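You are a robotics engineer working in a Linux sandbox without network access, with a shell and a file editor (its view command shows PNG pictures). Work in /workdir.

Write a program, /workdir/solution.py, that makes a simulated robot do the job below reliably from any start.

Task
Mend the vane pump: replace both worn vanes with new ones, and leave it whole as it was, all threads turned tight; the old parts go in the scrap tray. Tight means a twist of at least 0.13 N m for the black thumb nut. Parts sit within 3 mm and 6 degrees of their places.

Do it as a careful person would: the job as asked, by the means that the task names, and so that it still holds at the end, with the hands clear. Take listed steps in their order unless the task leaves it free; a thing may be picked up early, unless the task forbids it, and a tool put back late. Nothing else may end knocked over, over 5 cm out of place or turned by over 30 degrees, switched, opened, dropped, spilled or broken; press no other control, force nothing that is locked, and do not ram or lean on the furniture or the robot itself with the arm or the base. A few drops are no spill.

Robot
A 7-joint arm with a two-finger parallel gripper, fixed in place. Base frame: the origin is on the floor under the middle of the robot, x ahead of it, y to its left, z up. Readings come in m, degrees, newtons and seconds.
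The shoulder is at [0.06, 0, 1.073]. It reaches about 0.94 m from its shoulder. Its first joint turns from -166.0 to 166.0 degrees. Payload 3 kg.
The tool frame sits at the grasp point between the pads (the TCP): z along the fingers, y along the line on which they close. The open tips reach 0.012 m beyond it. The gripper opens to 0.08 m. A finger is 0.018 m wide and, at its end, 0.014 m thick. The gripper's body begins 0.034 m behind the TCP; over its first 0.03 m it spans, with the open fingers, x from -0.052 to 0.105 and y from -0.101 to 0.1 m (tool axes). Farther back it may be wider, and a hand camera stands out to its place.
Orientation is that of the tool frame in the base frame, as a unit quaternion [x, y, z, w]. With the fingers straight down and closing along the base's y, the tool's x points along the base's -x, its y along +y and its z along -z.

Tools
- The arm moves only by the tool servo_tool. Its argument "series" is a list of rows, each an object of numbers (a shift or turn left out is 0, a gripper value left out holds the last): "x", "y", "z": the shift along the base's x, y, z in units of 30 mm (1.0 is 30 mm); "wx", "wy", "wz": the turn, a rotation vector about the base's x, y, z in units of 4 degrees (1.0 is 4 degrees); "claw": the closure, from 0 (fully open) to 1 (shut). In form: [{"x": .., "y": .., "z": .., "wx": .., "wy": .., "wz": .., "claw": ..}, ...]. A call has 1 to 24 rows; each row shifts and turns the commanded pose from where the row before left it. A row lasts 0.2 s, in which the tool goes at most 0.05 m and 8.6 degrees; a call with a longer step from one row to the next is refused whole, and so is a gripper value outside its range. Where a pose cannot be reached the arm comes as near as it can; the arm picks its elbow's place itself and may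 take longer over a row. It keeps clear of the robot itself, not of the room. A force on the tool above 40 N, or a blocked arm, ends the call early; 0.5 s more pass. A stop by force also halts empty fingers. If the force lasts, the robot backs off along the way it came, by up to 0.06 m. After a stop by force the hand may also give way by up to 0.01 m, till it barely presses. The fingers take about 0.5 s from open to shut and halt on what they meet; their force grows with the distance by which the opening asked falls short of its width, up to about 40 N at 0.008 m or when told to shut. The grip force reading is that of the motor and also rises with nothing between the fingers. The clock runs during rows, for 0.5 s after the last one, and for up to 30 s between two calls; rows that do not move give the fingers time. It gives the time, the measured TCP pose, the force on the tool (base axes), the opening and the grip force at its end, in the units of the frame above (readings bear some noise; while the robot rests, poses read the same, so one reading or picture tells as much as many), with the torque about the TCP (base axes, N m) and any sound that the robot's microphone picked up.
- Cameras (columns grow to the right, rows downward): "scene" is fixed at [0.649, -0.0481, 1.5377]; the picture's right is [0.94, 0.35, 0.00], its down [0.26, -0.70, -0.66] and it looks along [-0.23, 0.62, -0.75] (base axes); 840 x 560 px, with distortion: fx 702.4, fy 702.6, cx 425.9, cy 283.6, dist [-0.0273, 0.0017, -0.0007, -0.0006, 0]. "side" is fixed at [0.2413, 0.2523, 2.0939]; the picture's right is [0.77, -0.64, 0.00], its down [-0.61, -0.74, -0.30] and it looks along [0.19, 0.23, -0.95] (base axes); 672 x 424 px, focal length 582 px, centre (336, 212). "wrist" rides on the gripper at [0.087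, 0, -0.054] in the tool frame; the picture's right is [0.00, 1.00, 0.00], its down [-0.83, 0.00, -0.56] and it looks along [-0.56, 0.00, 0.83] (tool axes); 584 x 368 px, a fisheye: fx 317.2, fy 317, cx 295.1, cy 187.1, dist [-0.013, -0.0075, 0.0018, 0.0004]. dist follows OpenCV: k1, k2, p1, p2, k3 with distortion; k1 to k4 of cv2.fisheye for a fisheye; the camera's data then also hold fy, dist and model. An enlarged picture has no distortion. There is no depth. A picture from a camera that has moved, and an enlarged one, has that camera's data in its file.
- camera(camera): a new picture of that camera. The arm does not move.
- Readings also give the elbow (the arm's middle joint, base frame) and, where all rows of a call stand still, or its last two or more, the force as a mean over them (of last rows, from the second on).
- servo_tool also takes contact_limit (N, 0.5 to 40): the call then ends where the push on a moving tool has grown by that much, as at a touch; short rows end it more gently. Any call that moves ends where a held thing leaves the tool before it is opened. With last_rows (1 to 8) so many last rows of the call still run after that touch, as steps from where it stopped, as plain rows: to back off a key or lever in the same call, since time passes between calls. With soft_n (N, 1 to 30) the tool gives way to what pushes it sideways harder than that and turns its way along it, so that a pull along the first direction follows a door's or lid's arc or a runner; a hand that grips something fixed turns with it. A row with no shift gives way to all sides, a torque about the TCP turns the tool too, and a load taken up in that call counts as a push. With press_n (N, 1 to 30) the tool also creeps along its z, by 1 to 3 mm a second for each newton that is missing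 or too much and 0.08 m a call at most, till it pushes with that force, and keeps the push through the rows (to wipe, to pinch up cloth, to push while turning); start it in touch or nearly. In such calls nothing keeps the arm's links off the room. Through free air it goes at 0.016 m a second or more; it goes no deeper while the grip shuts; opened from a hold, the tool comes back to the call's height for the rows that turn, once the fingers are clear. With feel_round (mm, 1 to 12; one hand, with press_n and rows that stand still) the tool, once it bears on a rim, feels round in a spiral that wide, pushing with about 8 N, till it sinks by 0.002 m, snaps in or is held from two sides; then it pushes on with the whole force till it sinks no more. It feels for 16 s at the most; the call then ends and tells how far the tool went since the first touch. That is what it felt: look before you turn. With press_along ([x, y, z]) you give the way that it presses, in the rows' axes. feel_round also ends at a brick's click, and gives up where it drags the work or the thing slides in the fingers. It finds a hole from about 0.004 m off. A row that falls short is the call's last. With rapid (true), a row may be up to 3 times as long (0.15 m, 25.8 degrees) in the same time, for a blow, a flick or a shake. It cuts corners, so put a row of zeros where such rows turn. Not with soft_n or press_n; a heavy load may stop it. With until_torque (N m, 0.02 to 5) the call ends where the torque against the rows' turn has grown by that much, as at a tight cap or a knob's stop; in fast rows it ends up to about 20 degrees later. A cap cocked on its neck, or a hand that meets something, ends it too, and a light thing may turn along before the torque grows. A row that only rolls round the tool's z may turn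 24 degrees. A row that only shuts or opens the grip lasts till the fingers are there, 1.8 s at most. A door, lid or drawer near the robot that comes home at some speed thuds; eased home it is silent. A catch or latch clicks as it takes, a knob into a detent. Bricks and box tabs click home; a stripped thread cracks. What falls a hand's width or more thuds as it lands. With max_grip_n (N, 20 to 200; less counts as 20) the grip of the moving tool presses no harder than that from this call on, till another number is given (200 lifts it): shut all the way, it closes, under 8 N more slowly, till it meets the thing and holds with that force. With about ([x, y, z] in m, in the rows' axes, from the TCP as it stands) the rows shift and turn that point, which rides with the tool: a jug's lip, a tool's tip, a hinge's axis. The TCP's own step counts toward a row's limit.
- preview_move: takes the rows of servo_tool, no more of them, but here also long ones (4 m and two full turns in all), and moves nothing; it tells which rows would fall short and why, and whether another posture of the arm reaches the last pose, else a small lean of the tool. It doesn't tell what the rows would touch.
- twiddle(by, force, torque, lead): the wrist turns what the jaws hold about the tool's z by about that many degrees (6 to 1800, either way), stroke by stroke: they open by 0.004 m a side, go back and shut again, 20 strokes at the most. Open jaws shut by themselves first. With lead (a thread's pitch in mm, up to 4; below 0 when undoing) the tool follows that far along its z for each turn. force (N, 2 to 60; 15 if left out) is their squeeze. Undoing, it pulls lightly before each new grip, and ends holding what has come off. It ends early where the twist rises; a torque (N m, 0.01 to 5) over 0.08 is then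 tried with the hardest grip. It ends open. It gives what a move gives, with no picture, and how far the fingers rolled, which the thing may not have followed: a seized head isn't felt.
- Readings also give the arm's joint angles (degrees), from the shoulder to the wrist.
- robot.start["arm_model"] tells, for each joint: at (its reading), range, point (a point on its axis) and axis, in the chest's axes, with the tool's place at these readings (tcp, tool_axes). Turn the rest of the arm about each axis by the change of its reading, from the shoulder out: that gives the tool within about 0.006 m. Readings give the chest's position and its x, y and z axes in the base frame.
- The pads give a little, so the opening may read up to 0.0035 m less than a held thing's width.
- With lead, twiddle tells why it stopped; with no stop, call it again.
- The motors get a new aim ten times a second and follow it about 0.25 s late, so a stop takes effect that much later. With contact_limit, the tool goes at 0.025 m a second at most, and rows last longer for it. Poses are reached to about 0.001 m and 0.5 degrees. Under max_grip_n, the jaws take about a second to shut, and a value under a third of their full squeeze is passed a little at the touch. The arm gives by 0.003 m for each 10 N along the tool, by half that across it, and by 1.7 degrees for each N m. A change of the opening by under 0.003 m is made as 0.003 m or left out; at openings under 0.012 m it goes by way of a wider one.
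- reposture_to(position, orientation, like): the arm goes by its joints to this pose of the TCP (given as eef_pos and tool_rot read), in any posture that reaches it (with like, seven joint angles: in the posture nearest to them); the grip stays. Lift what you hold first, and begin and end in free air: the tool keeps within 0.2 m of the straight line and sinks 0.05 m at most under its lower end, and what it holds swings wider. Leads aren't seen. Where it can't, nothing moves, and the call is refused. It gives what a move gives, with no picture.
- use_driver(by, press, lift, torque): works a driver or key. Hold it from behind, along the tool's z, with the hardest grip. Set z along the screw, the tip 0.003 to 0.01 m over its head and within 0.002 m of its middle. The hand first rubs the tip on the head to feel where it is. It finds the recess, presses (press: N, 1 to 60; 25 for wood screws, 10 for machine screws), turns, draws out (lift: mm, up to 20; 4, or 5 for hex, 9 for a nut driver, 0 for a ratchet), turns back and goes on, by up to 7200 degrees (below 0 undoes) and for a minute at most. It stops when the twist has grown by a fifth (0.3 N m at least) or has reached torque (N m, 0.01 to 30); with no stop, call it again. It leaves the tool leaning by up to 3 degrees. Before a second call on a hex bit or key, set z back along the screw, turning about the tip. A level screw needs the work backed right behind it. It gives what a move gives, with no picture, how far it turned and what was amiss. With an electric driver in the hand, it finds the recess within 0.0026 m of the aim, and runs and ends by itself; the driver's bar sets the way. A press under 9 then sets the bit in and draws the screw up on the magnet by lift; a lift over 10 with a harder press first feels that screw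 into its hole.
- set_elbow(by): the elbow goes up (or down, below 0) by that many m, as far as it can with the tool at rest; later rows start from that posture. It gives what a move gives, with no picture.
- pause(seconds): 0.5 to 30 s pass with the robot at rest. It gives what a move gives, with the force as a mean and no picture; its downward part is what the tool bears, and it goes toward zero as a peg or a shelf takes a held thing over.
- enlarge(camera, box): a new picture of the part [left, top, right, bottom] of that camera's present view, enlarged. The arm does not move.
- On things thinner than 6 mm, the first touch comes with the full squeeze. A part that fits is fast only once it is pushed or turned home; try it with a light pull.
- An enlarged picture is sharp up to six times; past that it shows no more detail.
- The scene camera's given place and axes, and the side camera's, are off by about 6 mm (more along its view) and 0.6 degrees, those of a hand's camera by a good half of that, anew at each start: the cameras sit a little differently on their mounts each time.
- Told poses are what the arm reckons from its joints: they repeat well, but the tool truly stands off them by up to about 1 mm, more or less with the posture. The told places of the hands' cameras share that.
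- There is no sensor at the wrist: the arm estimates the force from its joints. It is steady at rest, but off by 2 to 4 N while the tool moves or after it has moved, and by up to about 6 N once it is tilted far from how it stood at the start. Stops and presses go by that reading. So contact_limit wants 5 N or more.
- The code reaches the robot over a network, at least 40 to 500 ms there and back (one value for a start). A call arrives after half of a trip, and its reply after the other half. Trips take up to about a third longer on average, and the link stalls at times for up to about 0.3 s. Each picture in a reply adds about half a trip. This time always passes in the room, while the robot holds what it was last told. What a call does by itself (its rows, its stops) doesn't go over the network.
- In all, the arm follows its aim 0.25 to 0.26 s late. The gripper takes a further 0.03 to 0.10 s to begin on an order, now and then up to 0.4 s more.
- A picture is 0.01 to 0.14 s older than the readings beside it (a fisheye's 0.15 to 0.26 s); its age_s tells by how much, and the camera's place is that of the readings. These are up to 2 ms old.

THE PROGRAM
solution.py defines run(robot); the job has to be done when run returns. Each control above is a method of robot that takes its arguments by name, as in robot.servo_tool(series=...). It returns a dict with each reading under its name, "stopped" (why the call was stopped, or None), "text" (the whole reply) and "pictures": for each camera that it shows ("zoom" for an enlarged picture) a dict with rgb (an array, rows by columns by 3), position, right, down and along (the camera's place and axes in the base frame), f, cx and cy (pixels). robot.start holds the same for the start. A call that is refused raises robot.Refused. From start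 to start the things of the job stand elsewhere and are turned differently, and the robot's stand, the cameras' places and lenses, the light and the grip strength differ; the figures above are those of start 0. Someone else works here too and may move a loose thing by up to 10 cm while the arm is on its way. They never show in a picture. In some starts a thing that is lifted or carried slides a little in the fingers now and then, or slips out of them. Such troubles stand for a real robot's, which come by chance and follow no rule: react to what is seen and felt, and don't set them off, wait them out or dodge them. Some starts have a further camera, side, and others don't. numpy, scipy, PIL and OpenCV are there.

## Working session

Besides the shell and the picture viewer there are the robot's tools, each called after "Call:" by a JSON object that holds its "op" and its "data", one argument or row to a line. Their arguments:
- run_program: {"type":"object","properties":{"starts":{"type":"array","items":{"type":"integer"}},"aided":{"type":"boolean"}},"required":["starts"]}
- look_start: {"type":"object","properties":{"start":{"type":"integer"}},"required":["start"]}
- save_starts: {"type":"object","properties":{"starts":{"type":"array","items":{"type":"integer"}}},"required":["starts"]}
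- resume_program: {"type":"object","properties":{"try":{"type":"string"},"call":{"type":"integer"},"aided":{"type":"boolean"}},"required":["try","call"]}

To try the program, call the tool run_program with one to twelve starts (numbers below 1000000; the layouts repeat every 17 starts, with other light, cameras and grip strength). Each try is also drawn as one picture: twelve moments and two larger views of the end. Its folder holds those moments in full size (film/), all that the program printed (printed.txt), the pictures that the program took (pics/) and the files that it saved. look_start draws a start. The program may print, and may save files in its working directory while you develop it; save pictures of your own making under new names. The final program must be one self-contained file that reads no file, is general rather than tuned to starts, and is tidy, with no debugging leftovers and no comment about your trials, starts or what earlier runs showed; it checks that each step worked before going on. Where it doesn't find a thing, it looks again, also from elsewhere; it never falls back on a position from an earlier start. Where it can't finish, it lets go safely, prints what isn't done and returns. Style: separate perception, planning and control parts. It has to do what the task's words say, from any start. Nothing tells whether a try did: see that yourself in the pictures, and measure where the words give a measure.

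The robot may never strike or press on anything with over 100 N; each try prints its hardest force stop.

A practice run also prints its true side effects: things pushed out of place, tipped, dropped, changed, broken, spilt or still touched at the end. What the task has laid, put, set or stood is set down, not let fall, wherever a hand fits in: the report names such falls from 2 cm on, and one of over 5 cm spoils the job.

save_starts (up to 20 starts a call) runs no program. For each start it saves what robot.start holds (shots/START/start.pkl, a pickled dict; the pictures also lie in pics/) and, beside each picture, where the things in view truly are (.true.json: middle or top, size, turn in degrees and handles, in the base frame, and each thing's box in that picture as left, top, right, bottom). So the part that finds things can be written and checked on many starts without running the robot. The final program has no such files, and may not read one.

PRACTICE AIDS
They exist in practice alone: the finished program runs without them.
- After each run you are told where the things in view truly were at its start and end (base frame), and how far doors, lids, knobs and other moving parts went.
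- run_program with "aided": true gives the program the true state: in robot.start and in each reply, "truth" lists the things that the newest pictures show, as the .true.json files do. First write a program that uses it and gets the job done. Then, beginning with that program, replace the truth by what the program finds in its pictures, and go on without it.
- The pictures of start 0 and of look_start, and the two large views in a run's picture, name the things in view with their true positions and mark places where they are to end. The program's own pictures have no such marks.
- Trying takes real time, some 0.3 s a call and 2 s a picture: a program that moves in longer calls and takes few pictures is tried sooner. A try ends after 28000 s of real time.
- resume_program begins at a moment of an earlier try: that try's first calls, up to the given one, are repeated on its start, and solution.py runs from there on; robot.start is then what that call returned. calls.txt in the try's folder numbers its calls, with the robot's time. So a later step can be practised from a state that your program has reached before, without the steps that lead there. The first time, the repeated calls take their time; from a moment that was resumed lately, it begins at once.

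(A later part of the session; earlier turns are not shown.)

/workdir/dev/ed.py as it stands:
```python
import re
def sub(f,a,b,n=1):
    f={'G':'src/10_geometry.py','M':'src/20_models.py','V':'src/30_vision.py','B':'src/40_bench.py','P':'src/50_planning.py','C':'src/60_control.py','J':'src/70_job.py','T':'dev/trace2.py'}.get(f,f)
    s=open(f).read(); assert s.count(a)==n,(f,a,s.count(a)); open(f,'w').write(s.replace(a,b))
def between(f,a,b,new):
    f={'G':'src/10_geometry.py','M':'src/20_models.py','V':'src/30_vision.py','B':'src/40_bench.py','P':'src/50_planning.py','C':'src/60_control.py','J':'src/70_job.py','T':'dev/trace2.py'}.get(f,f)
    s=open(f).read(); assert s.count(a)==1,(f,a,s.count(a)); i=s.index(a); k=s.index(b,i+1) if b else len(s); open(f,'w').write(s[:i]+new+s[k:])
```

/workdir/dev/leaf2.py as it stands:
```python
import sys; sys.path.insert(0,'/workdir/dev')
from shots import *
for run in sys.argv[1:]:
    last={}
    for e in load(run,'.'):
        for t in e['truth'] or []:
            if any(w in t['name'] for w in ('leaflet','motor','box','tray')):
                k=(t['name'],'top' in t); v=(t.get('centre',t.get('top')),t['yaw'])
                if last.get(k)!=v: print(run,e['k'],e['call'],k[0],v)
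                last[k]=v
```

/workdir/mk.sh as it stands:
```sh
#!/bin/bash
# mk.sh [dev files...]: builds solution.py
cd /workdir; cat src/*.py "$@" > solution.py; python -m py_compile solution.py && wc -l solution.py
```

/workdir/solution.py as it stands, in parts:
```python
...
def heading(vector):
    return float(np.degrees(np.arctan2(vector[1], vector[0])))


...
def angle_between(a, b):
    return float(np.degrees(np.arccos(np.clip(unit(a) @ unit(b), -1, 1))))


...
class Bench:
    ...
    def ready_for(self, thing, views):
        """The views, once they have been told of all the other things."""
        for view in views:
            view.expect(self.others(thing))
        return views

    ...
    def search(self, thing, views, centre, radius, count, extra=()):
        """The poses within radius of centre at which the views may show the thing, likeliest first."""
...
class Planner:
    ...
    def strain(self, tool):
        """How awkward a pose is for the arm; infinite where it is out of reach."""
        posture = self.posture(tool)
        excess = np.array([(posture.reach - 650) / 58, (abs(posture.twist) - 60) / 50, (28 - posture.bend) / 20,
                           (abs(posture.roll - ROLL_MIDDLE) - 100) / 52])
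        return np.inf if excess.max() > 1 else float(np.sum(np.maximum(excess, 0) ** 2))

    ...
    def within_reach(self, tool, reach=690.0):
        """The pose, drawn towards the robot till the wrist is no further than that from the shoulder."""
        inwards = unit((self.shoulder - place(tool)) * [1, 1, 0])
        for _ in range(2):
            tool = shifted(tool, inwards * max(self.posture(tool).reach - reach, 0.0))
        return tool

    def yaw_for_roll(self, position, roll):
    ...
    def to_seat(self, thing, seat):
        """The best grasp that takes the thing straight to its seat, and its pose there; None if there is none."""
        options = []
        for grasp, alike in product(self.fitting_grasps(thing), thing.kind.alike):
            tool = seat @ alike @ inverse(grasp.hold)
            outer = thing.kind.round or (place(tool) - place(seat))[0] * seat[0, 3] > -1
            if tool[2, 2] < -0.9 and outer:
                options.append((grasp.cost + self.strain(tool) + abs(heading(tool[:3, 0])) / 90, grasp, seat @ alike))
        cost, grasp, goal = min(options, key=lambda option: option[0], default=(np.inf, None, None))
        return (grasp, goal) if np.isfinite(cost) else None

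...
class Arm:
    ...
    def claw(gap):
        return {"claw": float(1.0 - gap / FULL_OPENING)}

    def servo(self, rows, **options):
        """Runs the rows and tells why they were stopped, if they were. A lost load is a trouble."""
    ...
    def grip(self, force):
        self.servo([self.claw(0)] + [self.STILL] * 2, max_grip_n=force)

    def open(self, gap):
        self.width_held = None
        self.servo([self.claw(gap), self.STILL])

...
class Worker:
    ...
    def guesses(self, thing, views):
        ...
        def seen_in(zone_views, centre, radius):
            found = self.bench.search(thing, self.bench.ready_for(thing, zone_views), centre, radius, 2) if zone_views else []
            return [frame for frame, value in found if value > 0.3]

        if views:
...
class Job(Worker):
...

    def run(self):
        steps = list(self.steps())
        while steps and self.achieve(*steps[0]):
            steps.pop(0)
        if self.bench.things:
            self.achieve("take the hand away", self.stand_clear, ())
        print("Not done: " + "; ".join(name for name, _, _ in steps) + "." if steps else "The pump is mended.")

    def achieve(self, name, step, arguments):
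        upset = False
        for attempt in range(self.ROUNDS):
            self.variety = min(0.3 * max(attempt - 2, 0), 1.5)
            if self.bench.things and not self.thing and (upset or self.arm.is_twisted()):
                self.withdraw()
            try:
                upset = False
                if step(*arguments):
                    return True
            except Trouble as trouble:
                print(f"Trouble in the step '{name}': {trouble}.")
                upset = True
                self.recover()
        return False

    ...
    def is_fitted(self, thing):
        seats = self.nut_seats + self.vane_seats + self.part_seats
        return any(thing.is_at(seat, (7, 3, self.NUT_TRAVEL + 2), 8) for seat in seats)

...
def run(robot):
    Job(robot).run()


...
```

Call:
{"op": "run_program", "data": {
  "starts": [64,65,66,67,68,69,70,71,72,73,74,75],
  "aided": true
}}

```text
start 64: the program ran to its end; ended at 1260 s after 467 calls; force stops 0; side effects: none; picture: runs/016_start64/film.png
truly, at the start (base frame, m): stator ring middle [0.513, 0.513, 0.771], turned -45.0 degrees; end cover middle [0.513, 0.513, 0.795], turned -45.0 degrees; oil baffle middle [0.513, 0.513, 0.801], turned -45.0 degrees; new vane middle [0.756, 0.368, 0.759], turned -45.0 degrees; new vane middle [0.793, 0.332, 0.759], turned -45.0 degrees; black thumb nut middle [0.483, 0.542, 0.808], turned -45.0 degrees; black thumb nut middle [0.542, 0.483, 0.808], turned -45.0 degrees; scrap tray top [0.311, 0.638, 0.744], turned -82.0 degrees; scrap tray middle [0.311, 0.638, 0.752], turned -82.0 degrees
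truly, at the end (base frame, m): stator ring middle [0.512, 0.513, 0.771], turned -45.0 degrees; end cover middle [0.513, 0.513, 0.795], turned -45.0 degrees; oil baffle middle [0.513, 0.512, 0.801], turned -44.0 degrees; new vane middle [0.496, 0.514, 0.771], turned -45.0 degrees; new vane middle [0.514, 0.496, 0.771], turned 135.0 degrees; black thumb nut middle [0.483, 0.542, 0.808], turned 162.0 degrees; black thumb nut middle [0.542, 0.483, 0.808], turned 28.0 degrees; worn vane middle [0.314, 0.619, 0.759], turned -45.0 degrees; worn vane middle [0.309, 0.657, 0.759], turned -45.0 degrees; scrap tray top [0.311, 0.638, 0.744], turned -82.0 degrees; scrap tray middle [0.311, 0.638, 0.752], turned -82.0 degrees; vane pump leaflet middle [0.634, 0.838, 0.873], turned -45.0 degrees
A thumb nut takes 0.23 N m.
A thumb nut takes 0.22 N m.
The pump is mended.

start 65: the program ran to its end; ended at 1133 s after 449 calls; force stops 0; side effects: none; picture: runs/016_start65/film.png
truly, at the start (base frame, m): stator ring middle [0.407, 0.407, 0.771], turned -45.0 degrees; end cover middle [0.407, 0.407, 0.795], turned -45.0 degrees; oil baffle middle [0.407, 0.407, 0.801], turned -45.0 degrees; new vane middle [0.65, 0.262, 0.759], turned -45.0 degrees; new vane middle [0.687, 0.226, 0.759], turned -45.0 degrees; black thumb nut middle [0.377, 0.436, 0.808], turned -45.0 degrees; black thumb nut middle [0.436, 0.377, 0.808], turned -45.0 degrees; scrap tray top [0.219, 0.524, 0.744], turned -20.0 degrees; scrap tray middle [0.219, 0.524, 0.752], turned -20.0 degrees
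truly, at the end (base frame, m): stator ring middle [0.407, 0.407, 0.771], turned -45.0 degrees; end cover middle [0.406, 0.406, 0.795], turned -45.0 degrees; oil baffle middle [0.406, 0.406, 0.801], turned -45.0 degrees; new vane middle [0.389, 0.407, 0.771], turned -45.0 degrees; new vane middle [0.407, 0.389, 0.771], turned -45.0 degrees; black thumb nut middle [0.377, 0.436, 0.808], turned 98.0 degrees; black thumb nut middle [0.436, 0.377, 0.808], turned 19.0 degrees; worn vane middle [0.236, 0.517, 0.759], turned -45.0 degrees; worn vane middle [0.2, 0.531, 0.759], turned -45.0 degrees; scrap tray top [0.219, 0.524, 0.744], turned -20.0 degrees; scrap tray middle [0.219, 0.524, 0.752], turned -20.0 degrees; vane pump leaflet middle [0.503, 0.725, 0.873], turned -51.0 degrees
A thumb nut takes 0.30 N m.
A thumb nut takes 0.28 N m.
The pump is mended.

start 66: the program ran to its end; ended at 1279 s after 563 calls; force stops 0; side effects: none; picture: runs/016_start66/film.png
truly, at the start (base frame, m): stator ring middle [0.513, 0.371, 0.771], turned -45.0 degrees; end cover middle [0.513, 0.371, 0.795], turned -45.0 degrees; oil baffle middle [0.513, 0.371, 0.801], turned -45.0 degrees; new vane middle [0.756, 0.227, 0.759], turned -45.0 degrees; new vane middle [0.793, 0.19, 0.759], turned -45.0 degrees; black thumb nut middle [0.483, 0.401, 0.808], turned -45.0 degrees; black thumb nut middle [0.542, 0.342, 0.808], turned -45.0 degrees; scrap tray top [0.292, 0.503, 0.744], turned -29.0 degrees; scrap tray middle [0.292, 0.503, 0.752], turned -29.0 degrees; vane pump leaflet middle [0.718, 0.522, 0.873], turned -62.0 degrees
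truly, at the end (base frame, m): stator ring middle [0.512, 0.371, 0.771], turned -45.0 degrees; end cover middle [0.513, 0.371, 0.795], turned -45.0 degrees; oil baffle middle [0.513, 0.372, 0.801], turned -45.0 degrees; new vane middle [0.514, 0.354, 0.771], turned -45.0 degrees; new vane middle [0.496, 0.372, 0.771], turned -45.0 degrees; black thumb nut middle [0.483, 0.401, 0.808], turned 98.0 degrees; black thumb nut middle [0.542, 0.342, 0.808], turned 53.0 degrees; worn vane middle [0.309, 0.495, 0.759], turned -45.0 degrees; worn vane middle [0.275, 0.513, 0.759], turned -44.0 degrees; scrap tray top [0.292, 0.503, 0.744], turned -29.0 degrees; vane pump leaflet middle [0.718, 0.522, 0.873], turned -62.0 degrees; scrap tray middle [0.292, 0.503, 0.752], turned -29.0 degrees
Trouble in the step 'screw a thumb nut on tight': it slipped out of the fingers.
A thumb nut takes 0.21 N m.
The pump is mended.

start 67: the program ran to its end; ended at 1056 s after 457 calls; force stops 0; side effects: none; picture: runs/016_start67/film.png
truly, at the start (base frame, m): stator ring middle [0.442, 0.442, 0.771], turned -45.0 degrees; end cover middle [0.442, 0.442, 0.795], turned -45.0 degrees; oil baffle middle [0.442, 0.442, 0.801], turned -45.0 degrees; new vane middle [0.685, 0.298, 0.759], turned -45.0 degrees; new vane middle [0.722, 0.261, 0.759], turned -45.0 degrees; black thumb nut middle [0.412, 0.472, 0.808], turned -45.0 degrees; black thumb nut middle [0.472, 0.412, 0.808], turned -45.0 degrees; scrap tray top [0.313, 0.564, 0.744], turned -49.0 degrees; scrap tray middle [0.313, 0.564, 0.752], turned -49.0 degrees; vane pump leaflet middle [0.622, 0.601, 0.873], turned -30.0 degrees
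truly, at the end (base frame, m): stator ring middle [0.442, 0.442, 0.771], turned -45.0 degrees; end cover middle [0.442, 0.442, 0.795], turned -45.0 degrees; oil baffle middle [0.442, 0.442, 0.801], turned -46.0 degrees; new vane middle [0.443, 0.425, 0.771], turned -45.0 degrees; new vane middle [0.425, 0.443, 0.771], turned -45.0 degrees; black thumb nut middle [0.412, 0.472, 0.808], turned 46.0 degrees; black thumb nut middle [0.472, 0.412, 0.808], turned 26.0 degrees; worn vane middle [0.327, 0.551, 0.759], turned -45.0 degrees; worn vane middle [0.3, 0.582, 0.759], turned -45.0 degrees; scrap tray top [0.314, 0.564, 0.744], turned -49.0 degrees; vane pump leaflet middle [0.622, 0.601, 0.873], turned -30.0 degrees; scrap tray middle [0.314, 0.564, 0.752], turned -49.0 degrees
A thumb nut takes 0.20 N m.
A thumb nut takes 0.25 N m.
The pump is mended.

start 68: the program ran to its end; ended at 1230 s after 492 calls; force stops 0; side effects: none; picture: runs/016_start68/film.png
truly, at the start (base frame, m): stator ring middle [0.477, 0.548, 0.771], turned -45.0 degrees; end cover middle [0.477, 0.548, 0.795], turned -45.0 degrees; oil baffle middle [0.477, 0.548, 0.801], turned -45.0 degrees; new vane middle [0.72, 0.404, 0.759], turned -45.0 degrees; new vane middle [0.757, 0.367, 0.759], turned -45.0 degrees; black thumb nut middle [0.447, 0.578, 0.808], turned -45.0 degrees; black thumb nut middle [0.507, 0.518, 0.808], turned -45.0 degrees; scrap tray top [0.322, 0.787, 0.744], turned -13.0 degrees
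truly, at the end (base frame, m): stator ring middle [0.477, 0.548, 0.771], turned -45.0 degrees; end cover middle [0.477, 0.548, 0.795], turned -45.0 degrees; oil baffle middle [0.478, 0.548, 0.801], turned -45.0 degrees; new vane middle [0.46, 0.549, 0.771], turned -45.0 degrees; new vane middle [0.478, 0.531, 0.771], turned 135.0 degrees; black thumb nut middle [0.447, 0.578, 0.808], turned 21.0 degrees; black thumb nut middle [0.507, 0.518, 0.808], turned 35.0 degrees; worn vane middle [0.346, 0.788, 0.759], turned 45.0 degrees; worn vane middle [0.305, 0.795, 0.759], turned -105.0 degrees; scrap tray top [0.322, 0.787, 0.744], turned -13.0 degrees; vane pump leaflet middle [0.627, 0.842, 0.873], turned -44.0 degrees; scrap tray middle [0.322, 0.787, 0.752], turned -13.0 degrees
A thumb nut takes 0.15 N m.
A thumb nut takes 0.21 N m.
The pump is mended.

start 69: the program ran to its end; ended at 1211 s after 508 calls; force stops 0; side effects: none; picture: runs/016_start69/film.png
truly, at the start (base frame, m): stator ring middle [0.477, 0.477, 0.771], turned -45.0 degrees; end cover middle [0.477, 0.477, 0.795], turned -45.0 degrees; oil baffle middle [0.477, 0.477, 0.801], turned -45.0 degrees; new vane middle [0.72, 0.333, 0.759], turned -45.0 degrees; new vane middle [0.757, 0.296, 0.759], turned -45.0 degrees; black thumb nut middle [0.448, 0.507, 0.808], turned -45.0 degrees; black thumb nut middle [0.507, 0.448, 0.808], turned -45.0 degrees; scrap tray top [0.341, 0.581, 0.744], turned -35.0 degrees; scrap tray middle [0.341, 0.581, 0.752], turned -35.0 degrees
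truly, at the end (base frame, m): stator ring middle [0.477, 0.477, 0.771], turned -45.0 degrees; end cover middle [0.478, 0.477, 0.795], turned -45.0 degrees; oil baffle middle [0.477, 0.477, 0.801], turned -45.0 degrees; black thumb nut middle [0.448, 0.507, 0.808], turned 66.0 degrees; black thumb nut middle [0.507, 0.448, 0.808], turned 33.0 degrees; worn vane middle [0.357, 0.57, 0.759], turned -45.0 degrees; worn vane middle [0.324, 0.593, 0.759], turned -45.0 degrees; scrap tray top [0.341, 0.581, 0.744], turned -35.0 degrees; scrap tray middle [0.341, 0.581, 0.752], turned -35.0 degrees; vane pump leaflet middle [0.615, 0.776, 0.873], turned -42.0 degrees
A thumb nut takes 0.16 N m.
A thumb nut takes 0.20 N m.
The pump is mended.

start 70: the program ran to its end; ended at 1169 s after 532 calls; force stops 0; side effects: none; picture: runs/016_start70/film.png
truly, at the start (base frame, m): stator ring middle [0.548, 0.477, 0.771], turned -45.0 degrees; end cover middle [0.548, 0.477, 0.795], turned -45.0 degrees; oil baffle middle [0.548, 0.477, 0.801], turned -45.0 degrees; new vane middle [0.791, 0.333, 0.759], turned -45.0 degrees; new vane middle [0.828, 0.296, 0.759], turned -45.0 degrees; black thumb nut middle [0.518, 0.507, 0.808], turned -45.0 degrees; black thumb nut middle [0.578, 0.448, 0.808], turned -45.0 degrees; scrap tray top [0.299, 0.649, 0.744], turned -25.0 degrees
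truly, at the end (base frame, m): stator ring middle [0.548, 0.477, 0.771], turned -45.0 degrees; end cover middle [0.548, 0.478, 0.795], turned -45.0 degrees; oil baffle middle [0.548, 0.478, 0.801], turned -45.0 degrees; new vane middle [0.531, 0.478, 0.771], turned 135.0 degrees; new vane middle [0.549, 0.46, 0.771], turned 135.0 degrees; black thumb nut middle [0.518, 0.507, 0.808], turned -167.0 degrees; black thumb nut middle [0.578, 0.448, 0.808], turned 63.0 degrees; worn vane middle [0.317, 0.642, 0.759], turned -45.0 degrees; worn vane middle [0.281, 0.658, 0.759], turned -45.0 degrees; scrap tray top [0.299, 0.649, 0.744], turned -25.0 degrees; vane pump leaflet middle [0.751, 0.649, 0.873], turned -59.0 degrees; scrap tray middle [0.299, 0.649, 0.752], turned -25.0 degrees
A thumb nut takes 0.14 N m.
A thumb nut takes 0.17 N m.
The pump is mended.

start 71: the program ran to its end; ended at 1086 s after 475 calls; force stops 0; side effects: none; picture: runs/016_start71/film.png
truly, at the start (base frame, m): stator ring middle [0.513, 0.513, 0.771], turned -45.0 degrees; end cover middle [0.513, 0.513, 0.795], turned -45.0 degrees; oil baffle middle [0.513, 0.513, 0.801], turned -45.0 degrees; new vane middle [0.756, 0.368, 0.759], turned -45.0 degrees; new vane middle [0.793, 0.332, 0.759], turned -45.0 degrees; black thumb nut middle [0.483, 0.542, 0.808], turned -45.0 degrees; black thumb nut middle [0.542, 0.483, 0.808], turned -45.0 degrees; scrap tray top [0.349, 0.715, 0.744], turned -24.0 degrees
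truly, at the end (base frame, m): stator ring middle [0.513, 0.513, 0.771], turned -45.0 degrees; end cover middle [0.513, 0.513, 0.795], turned -45.0 degrees; oil baffle middle [0.513, 0.512, 0.801], turned -45.0 degrees; new vane middle [0.495, 0.513, 0.771], turned -45.0 degrees; new vane middle [0.513, 0.495, 0.771], turned -45.0 degrees; black thumb nut middle [0.483, 0.542, 0.808], turned 60.0 degrees; black thumb nut middle [0.542, 0.483, 0.808], turned 114.0 degrees; worn vane middle [0.33, 0.722, 0.759], turned -45.0 degrees; worn vane middle [0.367, 0.708, 0.759], turned -46.0 degrees; scrap tray top [0.349, 0.715, 0.744], turned -24.0 degrees; vane pump leaflet middle [0.663, 0.759, 0.873], turned -39.0 degrees; scrap tray middle [0.349, 0.715, 0.752], turned -24.0 degrees
A thumb nut takes 0.28 N m.
A thumb nut takes 0.31 N m.
The pump is mended.

start 72: the program ran to its end; ended at 1230 s after 504 calls; force stops 0; side effects: none; picture: runs/016_start72/film.png
truly, at the start (base frame, m): stator ring middle [0.477, 0.548, 0.771], turned -45.0 degrees; end cover middle [0.477, 0.548, 0.795], turned -45.0 degrees; oil baffle middle [0.477, 0.548, 0.801], turned -45.0 degrees; new vane middle [0.72, 0.404, 0.759], turned -45.0 degrees; new vane middle [0.757, 0.367, 0.759], turned -45.0 degrees; black thumb nut middle [0.447, 0.578, 0.808], turned -45.0 degrees; black thumb nut middle [0.507, 0.518, 0.808], turned -45.0 degrees; scrap tray top [0.324, 0.739, 0.744], turned -39.0 degrees
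truly, at the end (base frame, m): stator ring middle [0.477, 0.548, 0.771], turned -45.0 degrees; end cover middle [0.477, 0.548, 0.795], turned -45.0 degrees; oil baffle middle [0.477, 0.548, 0.801], turned -45.0 degrees; new vane middle [0.46, 0.549, 0.771], turned -45.0 degrees; new vane middle [0.478, 0.531, 0.771], turned 135.0 degrees; black thumb nut middle [0.447, 0.578, 0.808], turned 35.0 degrees; black thumb nut middle [0.507, 0.518, 0.808], turned 111.0 degrees; worn vane middle [0.308, 0.75, 0.746], turned 44.0 degrees; worn vane middle [0.34, 0.727, 0.759], turned -45.0 degrees; scrap tray top [0.324, 0.739, 0.744], turned -39.0 degrees; vane pump leaflet middle [0.674, 0.75, 0.873], turned -45.0 degrees; scrap tray middle [0.324, 0.739, 0.752], turned -39.0 degrees
A thumb nut takes 0.20 N m.
A thumb nut takes 0.18 N m.
The pump is mended.

start 73: the program ran to its end; ended at 1187 s after 482 calls; force stops 0; side effects: none; picture: runs/016_start73/film.png
truly, at the start (base frame, m): stator ring middle [0.336, 0.477, 0.771], turned -45.0 degrees; end cover middle [0.336, 0.477, 0.795], turned -45.0 degrees; oil baffle middle [0.336, 0.477, 0.801], turned -45.0 degrees; new vane middle [0.579, 0.333, 0.759], turned -45.0 degrees; new vane middle [0.616, 0.296, 0.759], turned -45.0 degrees; black thumb nut middle [0.306, 0.507, 0.808], turned -45.0 degrees; black thumb nut middle [0.366, 0.448, 0.808], turned -45.0 degrees; scrap tray top [0.136, 0.635, 0.744], turned -77.0 degrees
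truly, at the end (base frame, m): stator ring middle [0.336, 0.477, 0.771], turned -45.0 degrees; end cover middle [0.336, 0.477, 0.795], turned -45.0 degrees; oil baffle middle [0.336, 0.478, 0.801], turned -45.0 degrees; new vane middle [0.337, 0.46, 0.771], turned -45.0 degrees; new vane middle [0.319, 0.478, 0.771], turned -45.0 degrees; black thumb nut middle [0.306, 0.507, 0.808], turned 24.0 degrees; black thumb nut middle [0.366, 0.448, 0.808], turned 77.0 degrees; worn vane middle [0.132, 0.655, 0.759], turned -45.0 degrees; worn vane middle [0.141, 0.615, 0.759], turned -45.0 degrees; scrap tray top [0.136, 0.635, 0.744], turned -77.0 degrees; vane pump leaflet middle [0.515, 0.629, 0.873], turned -60.0 degrees; scrap tray middle [0.136, 0.635, 0.752], turned -77.0 degrees
A thumb nut takes 0.25 N m.
A thumb nut takes 0.26 N m.
The pump is mended.

start 74: the program ran to its end; ended at 1197 s after 472 calls; force stops 1, the hardest at 40 N; side effects: none; picture: runs/016_start74/film.png
truly, at the start (base frame, m): stator ring middle [0.513, 0.371, 0.771], turned -45.0 degrees; end cover middle [0.513, 0.371, 0.795], turned -45.0 degrees; oil baffle middle [0.513, 0.371, 0.801], turned -45.0 degrees; new vane middle [0.756, 0.227, 0.759], turned -45.0 degrees; new vane middle [0.793, 0.19, 0.759], turned -45.0 degrees; black thumb nut middle [0.483, 0.401, 0.808], turned -45.0 degrees; black thumb nut middle [0.542, 0.342, 0.808], turned -45.0 degrees; scrap tray top [0.289, 0.527, 0.744], turned -70.0 degrees; scrap tray middle [0.289, 0.527, 0.752], turned -70.0 degrees
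truly, at the end (base frame, m): stator ring middle [0.512, 0.371, 0.771], turned -45.0 degrees; end cover middle [0.512, 0.371, 0.795], turned -45.0 degrees; oil baffle middle [0.512, 0.371, 0.801], turned -45.0 degrees; new vane middle [0.495, 0.372, 0.771], turned -45.0 degrees; new vane middle [0.514, 0.354, 0.771], turned 135.0 degrees; black thumb nut middle [0.483, 0.401, 0.808], turned 121.0 degrees; black thumb nut middle [0.542, 0.342, 0.808], turned -18.0 degrees; worn vane middle [0.296, 0.507, 0.759], turned -45.0 degrees; worn vane middle [0.282, 0.544, 0.759], turned -45.0 degrees; scrap tray top [0.289, 0.527, 0.744], turned -70.0 degrees; vane pump leaflet middle [0.69, 0.618, 0.873], turned -47.0 degrees; scrap tray middle [0.289, 0.527, 0.752], turned -70.0 degrees
A thumb nut takes 0.27 N m.
A thumb nut takes 0.22 N m.
The pump is mended.

start 75: the program ran to its end; ended at 1179 s after 484 calls; force stops 0; side effects: none; picture: runs/016_start75/film.png
truly, at the start (base frame, m): stator ring middle [0.548, 0.477, 0.771], turned -45.0 degrees; end cover middle [0.548, 0.477, 0.795], turned -45.0 degrees; oil baffle middle [0.548, 0.477, 0.801], turned -45.0 degrees; new vane middle [0.791, 0.333, 0.759], turned -45.0 degrees; new vane middle [0.828, 0.296, 0.759], turned -45.0 degrees; black thumb nut middle [0.518, 0.507, 0.808], turned -45.0 degrees; black thumb nut middle [0.578, 0.448, 0.808], turned -45.0 degrees; scrap tray top [0.347, 0.614, 0.744], turned -14.0 degrees; scrap tray middle [0.347, 0.614, 0.752], turned -14.0 degrees
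truly, at the end (base frame, m): stator ring middle [0.548, 0.477, 0.771], turned -45.0 degrees; end cover middle [0.548, 0.477, 0.795], turned -45.0 degrees; oil baffle middle [0.548, 0.477, 0.801], turned -45.0 degrees; new vane middle [0.549, 0.46, 0.771], turned 135.0 degrees; new vane middle [0.531, 0.478, 0.771], turned 135.0 degrees; black thumb nut middle [0.518, 0.507, 0.808], turned 52.0 degrees; black thumb nut middle [0.578, 0.448, 0.808], turned 86.0 degrees; worn vane middle [0.365, 0.609, 0.759], turned -45.0 degrees; worn vane middle [0.328, 0.618, 0.759], turned -45.0 degrees; scrap tray top [0.347, 0.614, 0.744], turned -14.0 degrees; vane pump leaflet middle [0.679, 0.688, 0.873], turned -44.0 degrees; scrap tray middle [0.347, 0.614, 0.752], turned -14.0 degrees
A thumb nut takes 0.22 N m.
A thumb nut takes 0.21 N m.
The pump is mended.
```

```bash
cd /workdir; python dev/brief.py $(ls runs | grep ^016) | cut -c1-700; grep -B4 -A2 '40 N' runs/016_start74/log.txt | cut -c1-300; grep -h 'takes' runs/016_*/log.txt | awk '{printf $5" "}'; echo; python dev/leaf2.py $(ls runs | grep ^016) | awk '{k=$1" "$4" "$5" "$6; c[k]++} END{for(k in c) if(c[k]>2) print k,c[k]}'
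```

```text
===== 016_start64
===== 016_start65
===== 016_start66
put the end cover back t=620.7 #244 | first: ! it slipped out of the fingers.
   I 0.89 [-246,86,9] z[0,0,1.0] e1 p44 | PICK h-0 z[0,0,-1.0] w59.2 o79.2 | I 0.85 [0,0,54] z[0,0,1.0] e1 p46 
screw a thumb nut on tight t=955.4 #413 | first: ! it slipped out of the fingers.
   I 0.88 [129,-63,12] z[0,0,1.0] e2 p72 | PICK h0 z[0,0,-1.0] w22.0 o42.0 | I 0.88 [-42,0,74] z[0,0,1.0] e1 p74 | A thumb nut takes 0.21 N m. | I 0.88 [-42,0,67] z[0,0,1.0] e1 p76 
===== 016_start67
===== 016_start68
===== 016_start69
take a thumb nut off t=187.2 #65 | first: ! it slipped out of the fingers.
   I 0.87 [-42,0,74] z[0,0,1.0] e1 p14 | PICK h0 z[0,0,-1.0] w22.0 o42.0 | PUT z[0,0,-1.0] -> [215,-55,12] z[0,0,1.0] 
put a new vane in the rotor t=528.0 #206 | first: ! it slipped out of the fingers.
   I 0.93 [225,46,8] z[-1.0,0.01,0.0] e1 p36 | PICK h-0 z[0.77,-0.01,-0.64] w4.0 o24.0 | PUT z[-0.64,0,-0.77] -> [195,-115,14] z[0,0,1.0] | I 0.96 [195,-117,14] z[0,0,1.0] e1 p38 | PICK h0 z[0,0,-1.0] w4.0 o24.0 | I 0.85 [14,-11,31] z[0,0,1.0] e-1 p40 
===== 016_start70
put a new vane in the rotor t=536.7 #216 | first: ! it slipped out of the fingers.
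   I 0.89 [-44,-166,14] z[0,0,-1.0] e2 p38 | PICK h-90 z[0,0,-1.0] w4.0 o24.0 | I 0.76 [-14,-12,30] z[0,0,-1.0] e1 p40 
===== 016_start71
===== 016_start72
put a worn vane in the scrap tray t=434.6 #161 | first: ! it slipped out of the fingers.
   I 0.79 [-85,2,5] z[-0.92,-0.32,-0.23] e2 p26 | I 0.74 [-244,28,12] z[0,0,1.0] e1 p28 | PICK h20 z[0.42,0.1,-0.9] w17.0 o27.0 | PUT z[0,0,-1.0] -> [-263,26,9] z[-0.98,0,0.21] | I 0.85 [-262,24,6] z[-1.0,0.02,0.0] e1 p30 | I 0.76 [-243,29,12] z[0,0,1.0] e1 p32 
===== 016_start73
===== 016_start74
===== 016_start75
    #248 servo_24 t=686.3 [236.0, -56.8, 43.1] h=0 z=[-0.0, 0.0, -1.0] F=[-0.6, -0.4, 1.6] T=0.25 gap=79.2 q=[-6, 38, 21, 113, -24, 32, -102]  
    #249 servo_1 t=687.3 [236.0, -56.8, 43.2] h=0 z=[-0.0, 0.0, -1.0] F=[-0.5, -0.4, 1.7] T=0.25 gap=79.2 q=[-6, 38, 21, 113, -24, 32, -102]  
    #250 servo_1 t=688.3 [235.1, -56.5, 43.3] h=0 z=[-0.0, 0.0, -1.0] F=[-0.1, -0.7, 2.2] T=0.16 gap=79.2 q=[-5, 38, 21, 113, -24, 32, -102]  
    #251 servo_8 t=690.6 [234.7, -56.8, 13.8] h=0 z=[-0.0, 0.0, -1.0] F=[-0.6, 0.0, 1.7] T=0.07 gap=79.2 q=[-3, 41, 18, 112, -24, 29, -102] {'contact_limit': 8} 
    #252 servo_3 t=692.1 [234.4, -56.8, 14.1] h=0 z=[-0.0, 0.0, -1.0] F=[-1.6, -1.8, 2.9] T=0.07 gap=58.3 q=[-3, 41, 18, 112, -24, 29, -102] {'max_grip_n': 30} stopped in row 1: the force on the tool passed its limit at 40 N (the readings are from after the stop); the commanded pose is now the measu
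    #253 servo_7 t=694.2 [234.4, -57.0, 46.1] h=0 z=[0.0, 0.0, -1.0] F=[-1.0, -0.3, 0.2] T=-0.08 gap=58.3 q=[-5, 37, 20, 114, -23, 32, -103] {'contact_limit': 20} 
    #254 servo_16 t=698.2 [-0.2, -0.5, 90.2] h=0 z=[-0.0, -0.0, -1.0] F=[-0.6, -0.9, -0.5] T=0.18 gap=58.3 q=[12, 30, 26, 118, -22, 35, -80]  
0.23 0.22 0.30 0.28 0.14 0.22 0.21 0.20 0.25 0.18 0.15 0.21 0.16 0.20 0.17 0.14 0.17 0.28 0.31 0.20 0.18 0.25 0.26 0.27 0.22 0.22 0.21 
```

```bash
cd /workdir && ls runs/016_start70; sed -n '400,404p' runs/016_start70/calls.txt | cut -c1-400; n=$(grep -n 'takes' runs/016_start70/log.txt | head -1 | cut -d: -f1); sed -n "$((n-30)),${n}p" runs/016_start70/log.txt | cut -c1-175; for r in runs/01[3-6]_*; do echo $(basename $r) $(grep -h 'takes' $r/log.txt | awk '{printf $5" "}'); done | sort -t t -k3 -n | column -c 200
```

```text
calls.txt
film
film.png
log.txt
pics
printed.txt
shots
solution.py
400 935.3 s servo_tool
401 940.7 s servo_tool
402 941.4 s servo_tool
403 942.2 s servo_tool
404 944.4 s servo_tool
    #356 servo_14 t=878.3 [43.3, 0.4, 83.7] h=178 z=[0.0, -0.0, -1.0] F=[0.0, 0.5, 1.6] T=-0.01 gap=21.3 q=[49, 42, -10, 94, 10, 44, 81] {'max_grip_n': 25} 
    #357 servo_12 t=881.4 [42.1, -0.1, 83.8] h=83 z=[-0.0, 0.01, -1.0] F=[1.1, -0.2, 1.2] T=-0.2 gap=32.2 q=[8, 50, 38, 93, -38, 50, -155]  
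    #358 servo_1 t=882.2 [42.5, -0.5, 83.9] h=76 z=[-0.0, 0.0, -1.0] F=[-2.3, 2.4, 0.2] T=-0.09 gap=32.2 q=[9, 49, 37, 93, -36, 49, -150]  
    #359 servo_1 t=882.9 [42.1, 0.0, 83.9] h=70 z=[-0.0, 0.0, -1.0] F=[0.6, 1.3, 1.5] T=-0.16 gap=32.2 q=[10, 49, 36, 93, -35, 49, -144]  
    #360 servo_1 t=883.7 [41.7, 0.0, 83.6] h=64 z=[-0.0, 0.0, -1.0] F=[-0.1, 0.3, 0.1] T=-0.06 gap=32.2 q=[11, 48, 35, 93, -34, 49, -139]  
    #361 servo_1 t=884.6 [42.5, 0.1, 84.3] h=58 z=[-0.0, 0.01, -1.0] F=[0.1, 2.9, 1.4] T=-0.03 gap=32.2 q=[11, 48, 34, 93, -33, 48, -133]  
    #362 servo_1 t=885.3 [42.6, 0.2, 84.0] h=52 z=[-0.0, 0.01, -1.0] F=[-0.4, 2.2, 1.6] T=-0.09 gap=32.2 q=[12, 48, 33, 93, -32, 48, -128]  
    #363 servo_1 t=886.1 [42.6, 0.1, 84.3] h=46 z=[-0.0, 0.01, -1.0] F=[-0.5, 0.9, -0.1] T=-0.01 gap=32.2 q=[13, 47, 32, 93, -31, 48, -122]  
    #364 servo_1 t=886.8 [43.1, -0.1, 84.1] h=40 z=[-0.0, 0.0, -1.0] F=[0.0, -0.3, 0.1] T=-0.1 gap=32.2 q=[14, 47, 31, 93, -30, 47, -117]  
    #365 servo_1 t=887.6 [41.6, 0.2, 84.0] h=34 z=[-0.0, 0.01, -1.0] F=[-0.4, 1.8, 0.5] T=-0.1 gap=32.2 q=[15, 46, 30, 93, -29, 47, -111]  
    #366 servo_1 t=888.3 [42.6, 0.1, 84.2] h=28 z=[-0.0, 0.01, -1.0] F=[-0.1, 0.5, 2.5] T=-0.14 gap=32.2 q=[15, 46, 29, 93, -28, 47, -106]  
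    #367 servo_1 t=889.1 [42.4, 0.3, 84.3] h=22 z=[-0.0, 0.0, -1.0] F=[-0.4, -1.1, 0.0] T=-0.09 gap=32.2 q=[16, 46, 28, 93, -27, 46, -100]  
    #368 servo_1 t=889.8 [42.6, -0.5, 84.4] h=16 z=[0.0, 0.01, -1.0] F=[-0.5, 1.5, 1.0] T=-0.08 gap=32.2 q=[17, 45, 27, 94, -26, 46, -95]  
    #369 servo_1 t=890.6 [42.8, -0.6, 84.1] h=10 z=[0.0, 0.01, -1.0] F=[-0.8, 1.9, 1.3] T=-0.23 gap=32.2 q=[18, 45, 26, 94, -25, 46, -89]  
    #370 servo_4 t=891.9 [42.4, -0.1, 84.1] h=107 z=[-0.0, 0.0, -1.0] F=[-0.7, 1.8, 1.3] T=-0.07 gap=32.2 q=[6, 51, 40, 92, -40, 51, -178]  
    #371 servo_3 t=893.3 [41.2, -0.8, 84.4] h=107 z=[-0.0, 0.0, -1.0] F=[-3.5, 1.0, 1.5] T=-0.08 gap=20.7 q=[6, 51, 40, 92, -40, 51, -178] {'max_grip_n': 200} 
    #372 servo_1 t=894.0 [40.7, 0.0, 84.4] h=83 z=[-0.0, -0.0, -1.0] F=[-3.5, 2.9, 1.2] T=0.18 gap=21.0 q=[9, 49, 37, 92, -36, 50, -156]  
    #373 servo_1 t=894.8 [40.7, 0.2, 84.4] h=76 z=[-0.0, 0.0, -1.0] F=[-1.7, 4.4, 0.4] T=0.03 gap=21.0 q=[10, 49, 36, 93, -35, 49, -150]  
    #374 servo_1 t=895.5 [40.7, 0.1, 84.4] h=71 z=[-0.0, 0.0, -1.0] F=[-2.1, 3.7, 1.9] T=0.0 gap=20.7 q=[11, 48, 35, 93, -34, 49, -145]  
    #375 servo_1 t=896.3 [40.7, -0.1, 84.4] h=64 z=[-0.0, 0.0, -1.0] F=[-1.3, 2.8, 0.7] T=0.2 gap=20.7 q=[11, 48, 34, 93, -33, 48, -139]  
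    #376 servo_1 t=897.0 [40.9, 0.4, 84.4] h=59 z=[-0.0, 0.0, -1.0] F=[-1.2, 4.3, 0.4] T=0.35 gap=20.7 q=[12, 48, 33, 93, -32, 48, -134]  
    #377 servo_1 t=897.8 [40.8, 0.4, 84.4] h=53 z=[-0.0, 0.01, -1.0] F=[-0.9, 5.3, 0.9] T=0.15 gap=21.0 q=[13, 47, 32, 93, -31, 48, -128]  
    #378 servo_1 t=898.5 [40.8, 0.4, 84.4] h=47 z=[-0.0, 0.01, -1.0] F=[-1.0, 6.8, 1.2] T=0.03 gap=21.0 q=[14, 47, 31, 93, -30, 47, -123]  
    #379 servo_1 t=899.3 [40.9, 0.4, 84.5] h=40 z=[-0.0, 0.01, -1.0] F=[-1.1, 5.1, 0.9] T=-0.15 gap=20.7 q=[15, 46, 30, 93, -29, 47, -117]  
    #380 servo_1 t=900.0 [41.6, 0.6, 84.4] h=35 z=[-0.0, 0.01, -1.0] F=[-0.2, 5.5, 0.9] T=0.06 gap=20.7 q=[15, 46, 29, 93, -28, 47, -112]  
    #381 servo_1 t=900.8 [41.8, 0.7, 84.4] h=29 z=[-0.0, 0.01, -1.0] F=[0.2, 6.0, 1.6] T=0.12 gap=20.7 q=[16, 46, 28, 94, -27, 46, -107]  
    #382 servo_1 t=901.5 [41.9, 0.6, 84.4] h=23 z=[-0.0, 0.0, -1.0] F=[1.1, 7.0, 0.0] T=0.08 gap=21.0 q=[17, 46, 27, 93, -26, 46, -102]  
    #383 servo_1 t=902.5 [42.3, 0.6, 84.4] h=17 z=[-0.0, 0.01, -1.0] F=[2.0, 3.0, 1.5] T=0.01 gap=21.0 q=[18, 45, 26, 93, -25, 46, -96]  
    #384 servo_1 t=903.2 [41.5, 0.4, 84.4] h=11 z=[-0.0, 0.0, -1.0] F=[0.3, 5.1, 0.0] T=-0.05 gap=21.0 q=[19, 45, 25, 94, -24, 46, -90]  
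    #385 servo_2 t=904.4 [42.4, -0.1, 84.5] h=10 z=[-0.0, 0.0, -1.0] F=[-0.3, 0.6, 0.8] T=-0.13 gap=31.9 q=[19, 45, 25, 94, -24, 45, -90]  
A thumb nut takes 0.17 N m.bash: column: command not found
```

```bash
cd /workdir && for r in runs/01[3-6]_*; do echo -n "$(basename $r | sed 's/_start/:/') $(grep -h 'takes' $r/log.txt | awk '{printf $5" "}')| "; done; echo; grep -l twiddle runs/*/solution.py | head -20; ls runs | tr '\n' ' '; grep -h -i 'twiddle' runs/00[1-9]*/log.txt runs/00[1-9]*/printed.txt 2>/dev/null | cut -c1-420 | head -12
```

```text
013:0 0.22 0.22 | 013:1 0.24 0.13 0.21 | 013:2 0.11 0.20 0.25 | 013:3 0.17 0.24 | 013:4 0.19 0.13 0.15 0.20 | 013:7 0.26 0.26 | 013:8 0.19 0.20 | 013:9 0.20 0.20 | 014:34 0.29 0.12 0.29 | 014:36 | 014:39 | 014:40 | 014:43 0.09 0.27 0.20 | 014:44 0.13 0.21 0.23 | 014:45 0.15 0.16 | 014:46 0.24 0.20 | 014:47 | 014:48 | 014:49 0.25 0.14 0.27 | 014:50 | 015:36 0.21 0.24 | 015:39 0.27 0.13 0.20 | 015:40 0.18 0.19 | 015:47 | 015:48 0.33 0.28 | 015:50 0.23 0.17 | 015:51 0.23 0.18 | 015:52 | 015:54 0.29 0.23 | 015:55 0.29 0.26 | 015:58 0.22 0.23 | 015:63 0.23 0.24 | 016:64 0.23 0.22 | 016:65 0.30 0.28 | 016:66 0.14 0.22 0.21 | 016:67 0.20 0.25 | 016:68 0.18 0.15 0.21 | 016:69 0.16 0.20 | 016:70 0.17 0.14 0.17 | 016:71 0.28 0.31 | 016:72 0.20 0.18 | 016:73 0.25 0.26 | 016:74 0.27 0.22 | 016:75 0.22 0.21 | 
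runs/003_start3/solution.py
runs/009_start0/solution.py
runs/009_start14/solution.py
runs/009_start2/solution.py
runs/009_start5/solution.py
runs/009_start7/solution.py
runs/009_start9/solution.py
runs/010_start0/solution.py
runs/010_start1/solution.py
runs/010_start10/solution.py
runs/010_start11/solution.py
runs/010_start13/solution.py
runs/010_start17/solution.py
runs/010_start2/solution.py
runs/010_start4/solution.py
002_start3 003_start3 004_start3 005_start3 006_start0 006_start9 007_start0 007_start9 008_start0 008_start9 009_start0 009_start14 009_start2 009_start5 009_start7 009_start9 010_start0 010_start1 010_start10 010_start11 010_start13 010_start17 010_start2 010_start4 011_start0 011_start2 011_start6 011_start8 012_start0 012_start8 013_start0 013_start1 013_start2 013_start3 013_start4 013_start7 013_start8 013_start9 014_start34 014_start36 014_start39 014_start40 014_start43 014_start44 014_start45 014_start46 014_start47 014_start48 014_start49 014_start50 015_start36 015_start39 015_start40 015_start47 015_start48 015_start50 015_start51 015_start52 015_start54 015_start55 015_start58 015_start63 016_start64 016_start65 016_start66 016_start67 016_start68 016_start69 016_start70 016_start71 016_start72 016_start73 016_start74 016_start75 twiddle | t: 73.2 ; eef_pos: [0.5429, 0.4829, 0.8255] ; tool_rot: [0.735, 0.678, 0.001, 0.006] ; contact_force: [-2.4, -2.3, 0.5] ; mean force: [-2.4, -2.31, 0.47] ; ft_torque: [0.11, -0.08, 0.06] ; finger_gap: 0.0342 ; grasp_force: 0.1 ; joint angles: [8.6, 53.3, 44.6, 92.5, -45.4, 53.6, -195.2] ; fingers rolled: -850.0 ; strokes: 6 | stopped None | pics []
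twiddle | t: 144.0 ; eef_pos: [0.5426, 0.4829, 0.8297] ; tool_rot: [0.733, 0.68, 0.005, 0.006] ; contact_force: [-1.6, -1.2, 2.5] ; mean force: [-1.62, -1.16, 2.47] ; ft_torque: [0.05, -0.05, 0.05] ; finger_gap: 0.0342 ; grasp_force: 0.0 ; joint angles: [7.8, 53.1, 45.5, 93.1, -46.1, 53.4, -195.2] ; fingers rolled: -900.0 ; strokes: 6 | stopped None | pics []
twiddle | t: 186.8 ; eef_pos: [0.542, 0.4835, 0.8358] ; tool_rot: [0.732, 0.681, 0.006, 0.005] ; contact_force: [-1.2, -2.1, 0.4] ; ft_torque: [0.19, -0.15, -0.08] ; finger_gap: 0.0209 ; grasp_force: 18.1 ; joint angles: [7.4, 52.6, 46.1, 93.3, -46.0, 53.9, -195.4] ; fingers rolled: -540.0 ; strokes: 4 ; stopped: it has come off its thread and is still held | stopped it has come off its thread and is still held | pic
   twiddle [42.15  0.42 90.9 ] t: 639.1
   twiddle [41.94 -0.22 90.5 ] t: 708.2
   twiddle [42.65  0.35 89.5 ] t: 776.9
   twiddle [-41.08  -0.36  80.7 ] t: 821.3
   twiddle [41.15 -0.01 88.7 ] t: 714.8
   twiddle [41.43 -0.15 84.3 ] t: 783.0
   twiddle [41.08  0.21 83.9 ] t: 844.1
   twiddle [-42.86   0.28  90.4 ] t: 923.4
   twiddle [41.66 -0.2  86.5 ] t: 625.1
```

```bash
cd /workdir && for r in runs/015_* runs/016_*; do grep -v '^    ' $r/log.txt | awk -v r=$(basename $r) '/STEP/{s=$0; rel=""} /scrap tray.: it slipped/{f=1; next} f&&/RELEASE/{rel=$2$3$4; f=0; g=1} g&&/INSPECT worn/{print r, "slip at", rel, "->", $5$6$7; g=0}'; done; grep -B3 -A3 'SABOTAGE worn' runs/015_start52/log.txt | cut -c1-200
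```

```text
015_start40 slip at [-286.5,-38.6,47.3] -> [-285.7,-38.1,17.9]
015_start40 slip at [-252.2,-54.9,46.5] -> [-251.2,-74.5,6.0]
015_start47 slip at [-33.1,-22.2,80.9] -> [-37.4,50.2,18.3]
015_start48 slip at [-197.5,-41.6,46.9] -> [-90.1,-9.2,14.0]
015_start48 slip at [-197.7,-41.6,35.2] -> [-190.2,-83.4,18.8]
015_start50 slip at [-61.0,-9.9,92.3] -> [-40.8,-10.5,24.0]
015_start51 slip at [-165.0,24.7,65.6] -> [-155.2,30.2,8.5]
015_start51 slip at [-249.2,42.8,42.6] -> [-200.6,22.7,2.0]
015_start51 slip at [-53.0,3.6,91.5] -> [-56.0,52.4,10.2]
015_start52 slip at [-189.7,-24.9,46.8] -> [-192.5,-7.4,7.8]
015_start54 slip at [-113.0,11.9,66.8] -> [-151.5,5.1,8.5]
015_start55 slip at [-212.3,18.8,57.0] -> [-127.2,48.4,8.5]
015_start63 slip at [-219.2,-17.5,55.5] -> [-197.1,-29.1,5.9]
016_start72 slip at [-75.5,-0.3,82.6] -> [-84.9,1.5,5.4]
    #206 servo_3 t=540.9 [-24.4, -11.6, 43.1] h=0 z=[-0.0, -0.0, -1.0] F=[0.4, 0.1, -1.0] T=-0.14 gap=3.2 q=[48, 38, 3, 109, -3, 32, -82] {'max_grip_n': 30} 
    #207 servo_11 t=543.7 [-24.1, -12.0, 94.1] h=0 z=[-0.0, -0.0, -1.0] F=[1.7, 0.4, -0.1] T=-0.17 gap=3.2 q=[48, 32, 2, 110, -1, 37, -83] {'contact_limit': 20} 
  PUT [-201.5, -25.8, 31.3] h=0 z=[0.0, 0.0, -1.0] thing [-189.5, -25.8, 18.7] h=0 z=[0.0, 0.0, 1.0]
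  SABOTAGE worn vane row 10/13
    #208 servo_12 t=547.0 [-201.7, -25.0, 59.4] h=0 z=[0.0, 0.01, -1.0] F=[0.6, 1.2, 0.7] T=-0.11 gap=18.4 q=[62, 40, 4, 102, -5, 37, -64]  
Trouble in the step 'put a worn vane in the scrap tray': it slipped out of the fingers.
  RELEASE [-189.7, -24.9, 46.8] h=0 z=[-0.0, -0.01, 1.0]
```

```bash
cd /workdir && grep -c 'picture .* pump' runs/01[56]_*/log.txt | cut -d: -f2 | tr '\n' ' '; grep -h EXCESS runs/01[56]_*/log.txt | awk '{printf "%.1f ",$2}'; echo; cat > /tmp/e.py <<'E'
exec(open('dev/ed.py').read())
sub('P','''                options.append((grasp.cost + self.strain(tool) + abs(heading(tool[:3, 0])) / 90, grasp, seat @ alike))
''','''                turning = angle_between(tool[:3, 0], X) / 90 + angle_between(tool[:3, 0], grasp.tool[:3, 0]) / 180
                options.append((grasp.cost + self.strain(tool) + turning, grasp, seat @ alike))
''')
sub('C','''        self.servo([self.claw(0)] + [self.STILL] * 2, max_grip_n=force)
''','''        for _ in range(2):
            if not self.servo([self.claw(0)] + [self.STILL] * 2, max_grip_n=force):
                break
''')
between('J','    def run(self):','    def achieve','''    def run(self):
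        steps, undone = list(self.steps()), []
        while steps:
            name, step, arguments = steps.pop(0)
            if not self.achieve(name, step, arguments):
                undone.append(name)
                if step not in (self.scrap, self.check_scrap) or self.is_fitted(arguments[0]):
                    break
        if self.bench.things:
            self.achieve("take the hand away", self.stand_clear, ())
        undone += [name for name, _, _ in steps]
        print("Not done: " + "; ".join(undone) + "." if undone else "The pump is mended.")

''')
sub('J','''    def run(self):
        steps, undone''','''    def run(self):
        """Works through the steps. A failed one ends the job, but for a worn vane that is at least out of the rotor."""
        steps, undone''')
sub('J','''            found = self.bench.search(thing, self.bench.ready_for(thing, zone_views), centre, radius, 2) if zone_views else []
            return''','''            self.bench.ready_for(thing, zone_views)
            found = self.bench.search(thing, zone_views, centre, radius, 2) if zone_views else []
            return''')
E
python /tmp/e.py; ./mk.sh; awk 'length>120{print FILENAME": "FNR}' src/*.py; python - <<'E'
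import ast,re,collections
s=open('/workdir/solution.py').read(); t=ast.parse(s); names=set()
for n in ast.walk(t):
    if isinstance(n,(ast.FunctionDef,ast.ClassDef)): names.add(n.name)
    if isinstance(n,ast.Name) and isinstance(n.ctx,ast.Store): names.add(n.id)
    if isinstance(n,ast.Attribute) and isinstance(n.ctx,ast.Store): names.add(n.attr)
    if isinstance(n,ast.arg): names.add(n.arg)
print([n for n in names if len(re.findall(r'\b'+n+r'\b',s))<2])
E
python -m pyflakes solution.py 2>&1 | head
```

```text
4 4 4 4 4 4 4 4 4 4 4 4 4 4 4 4 4 4 4 4 4 4 4 4 -2.5 -0.8 -5.2 -0.8 3.5 3.7 -1.1 -2.3 1.8 -3.0 1.5 -2.4 0.1 1.8 0.4 -2.6 1.7 -6.3 5.0 -3.5 -1.5 0.8 -1.5 -0.7 
1880 solution.py
[]
python3.13: No module named pyflakes
```

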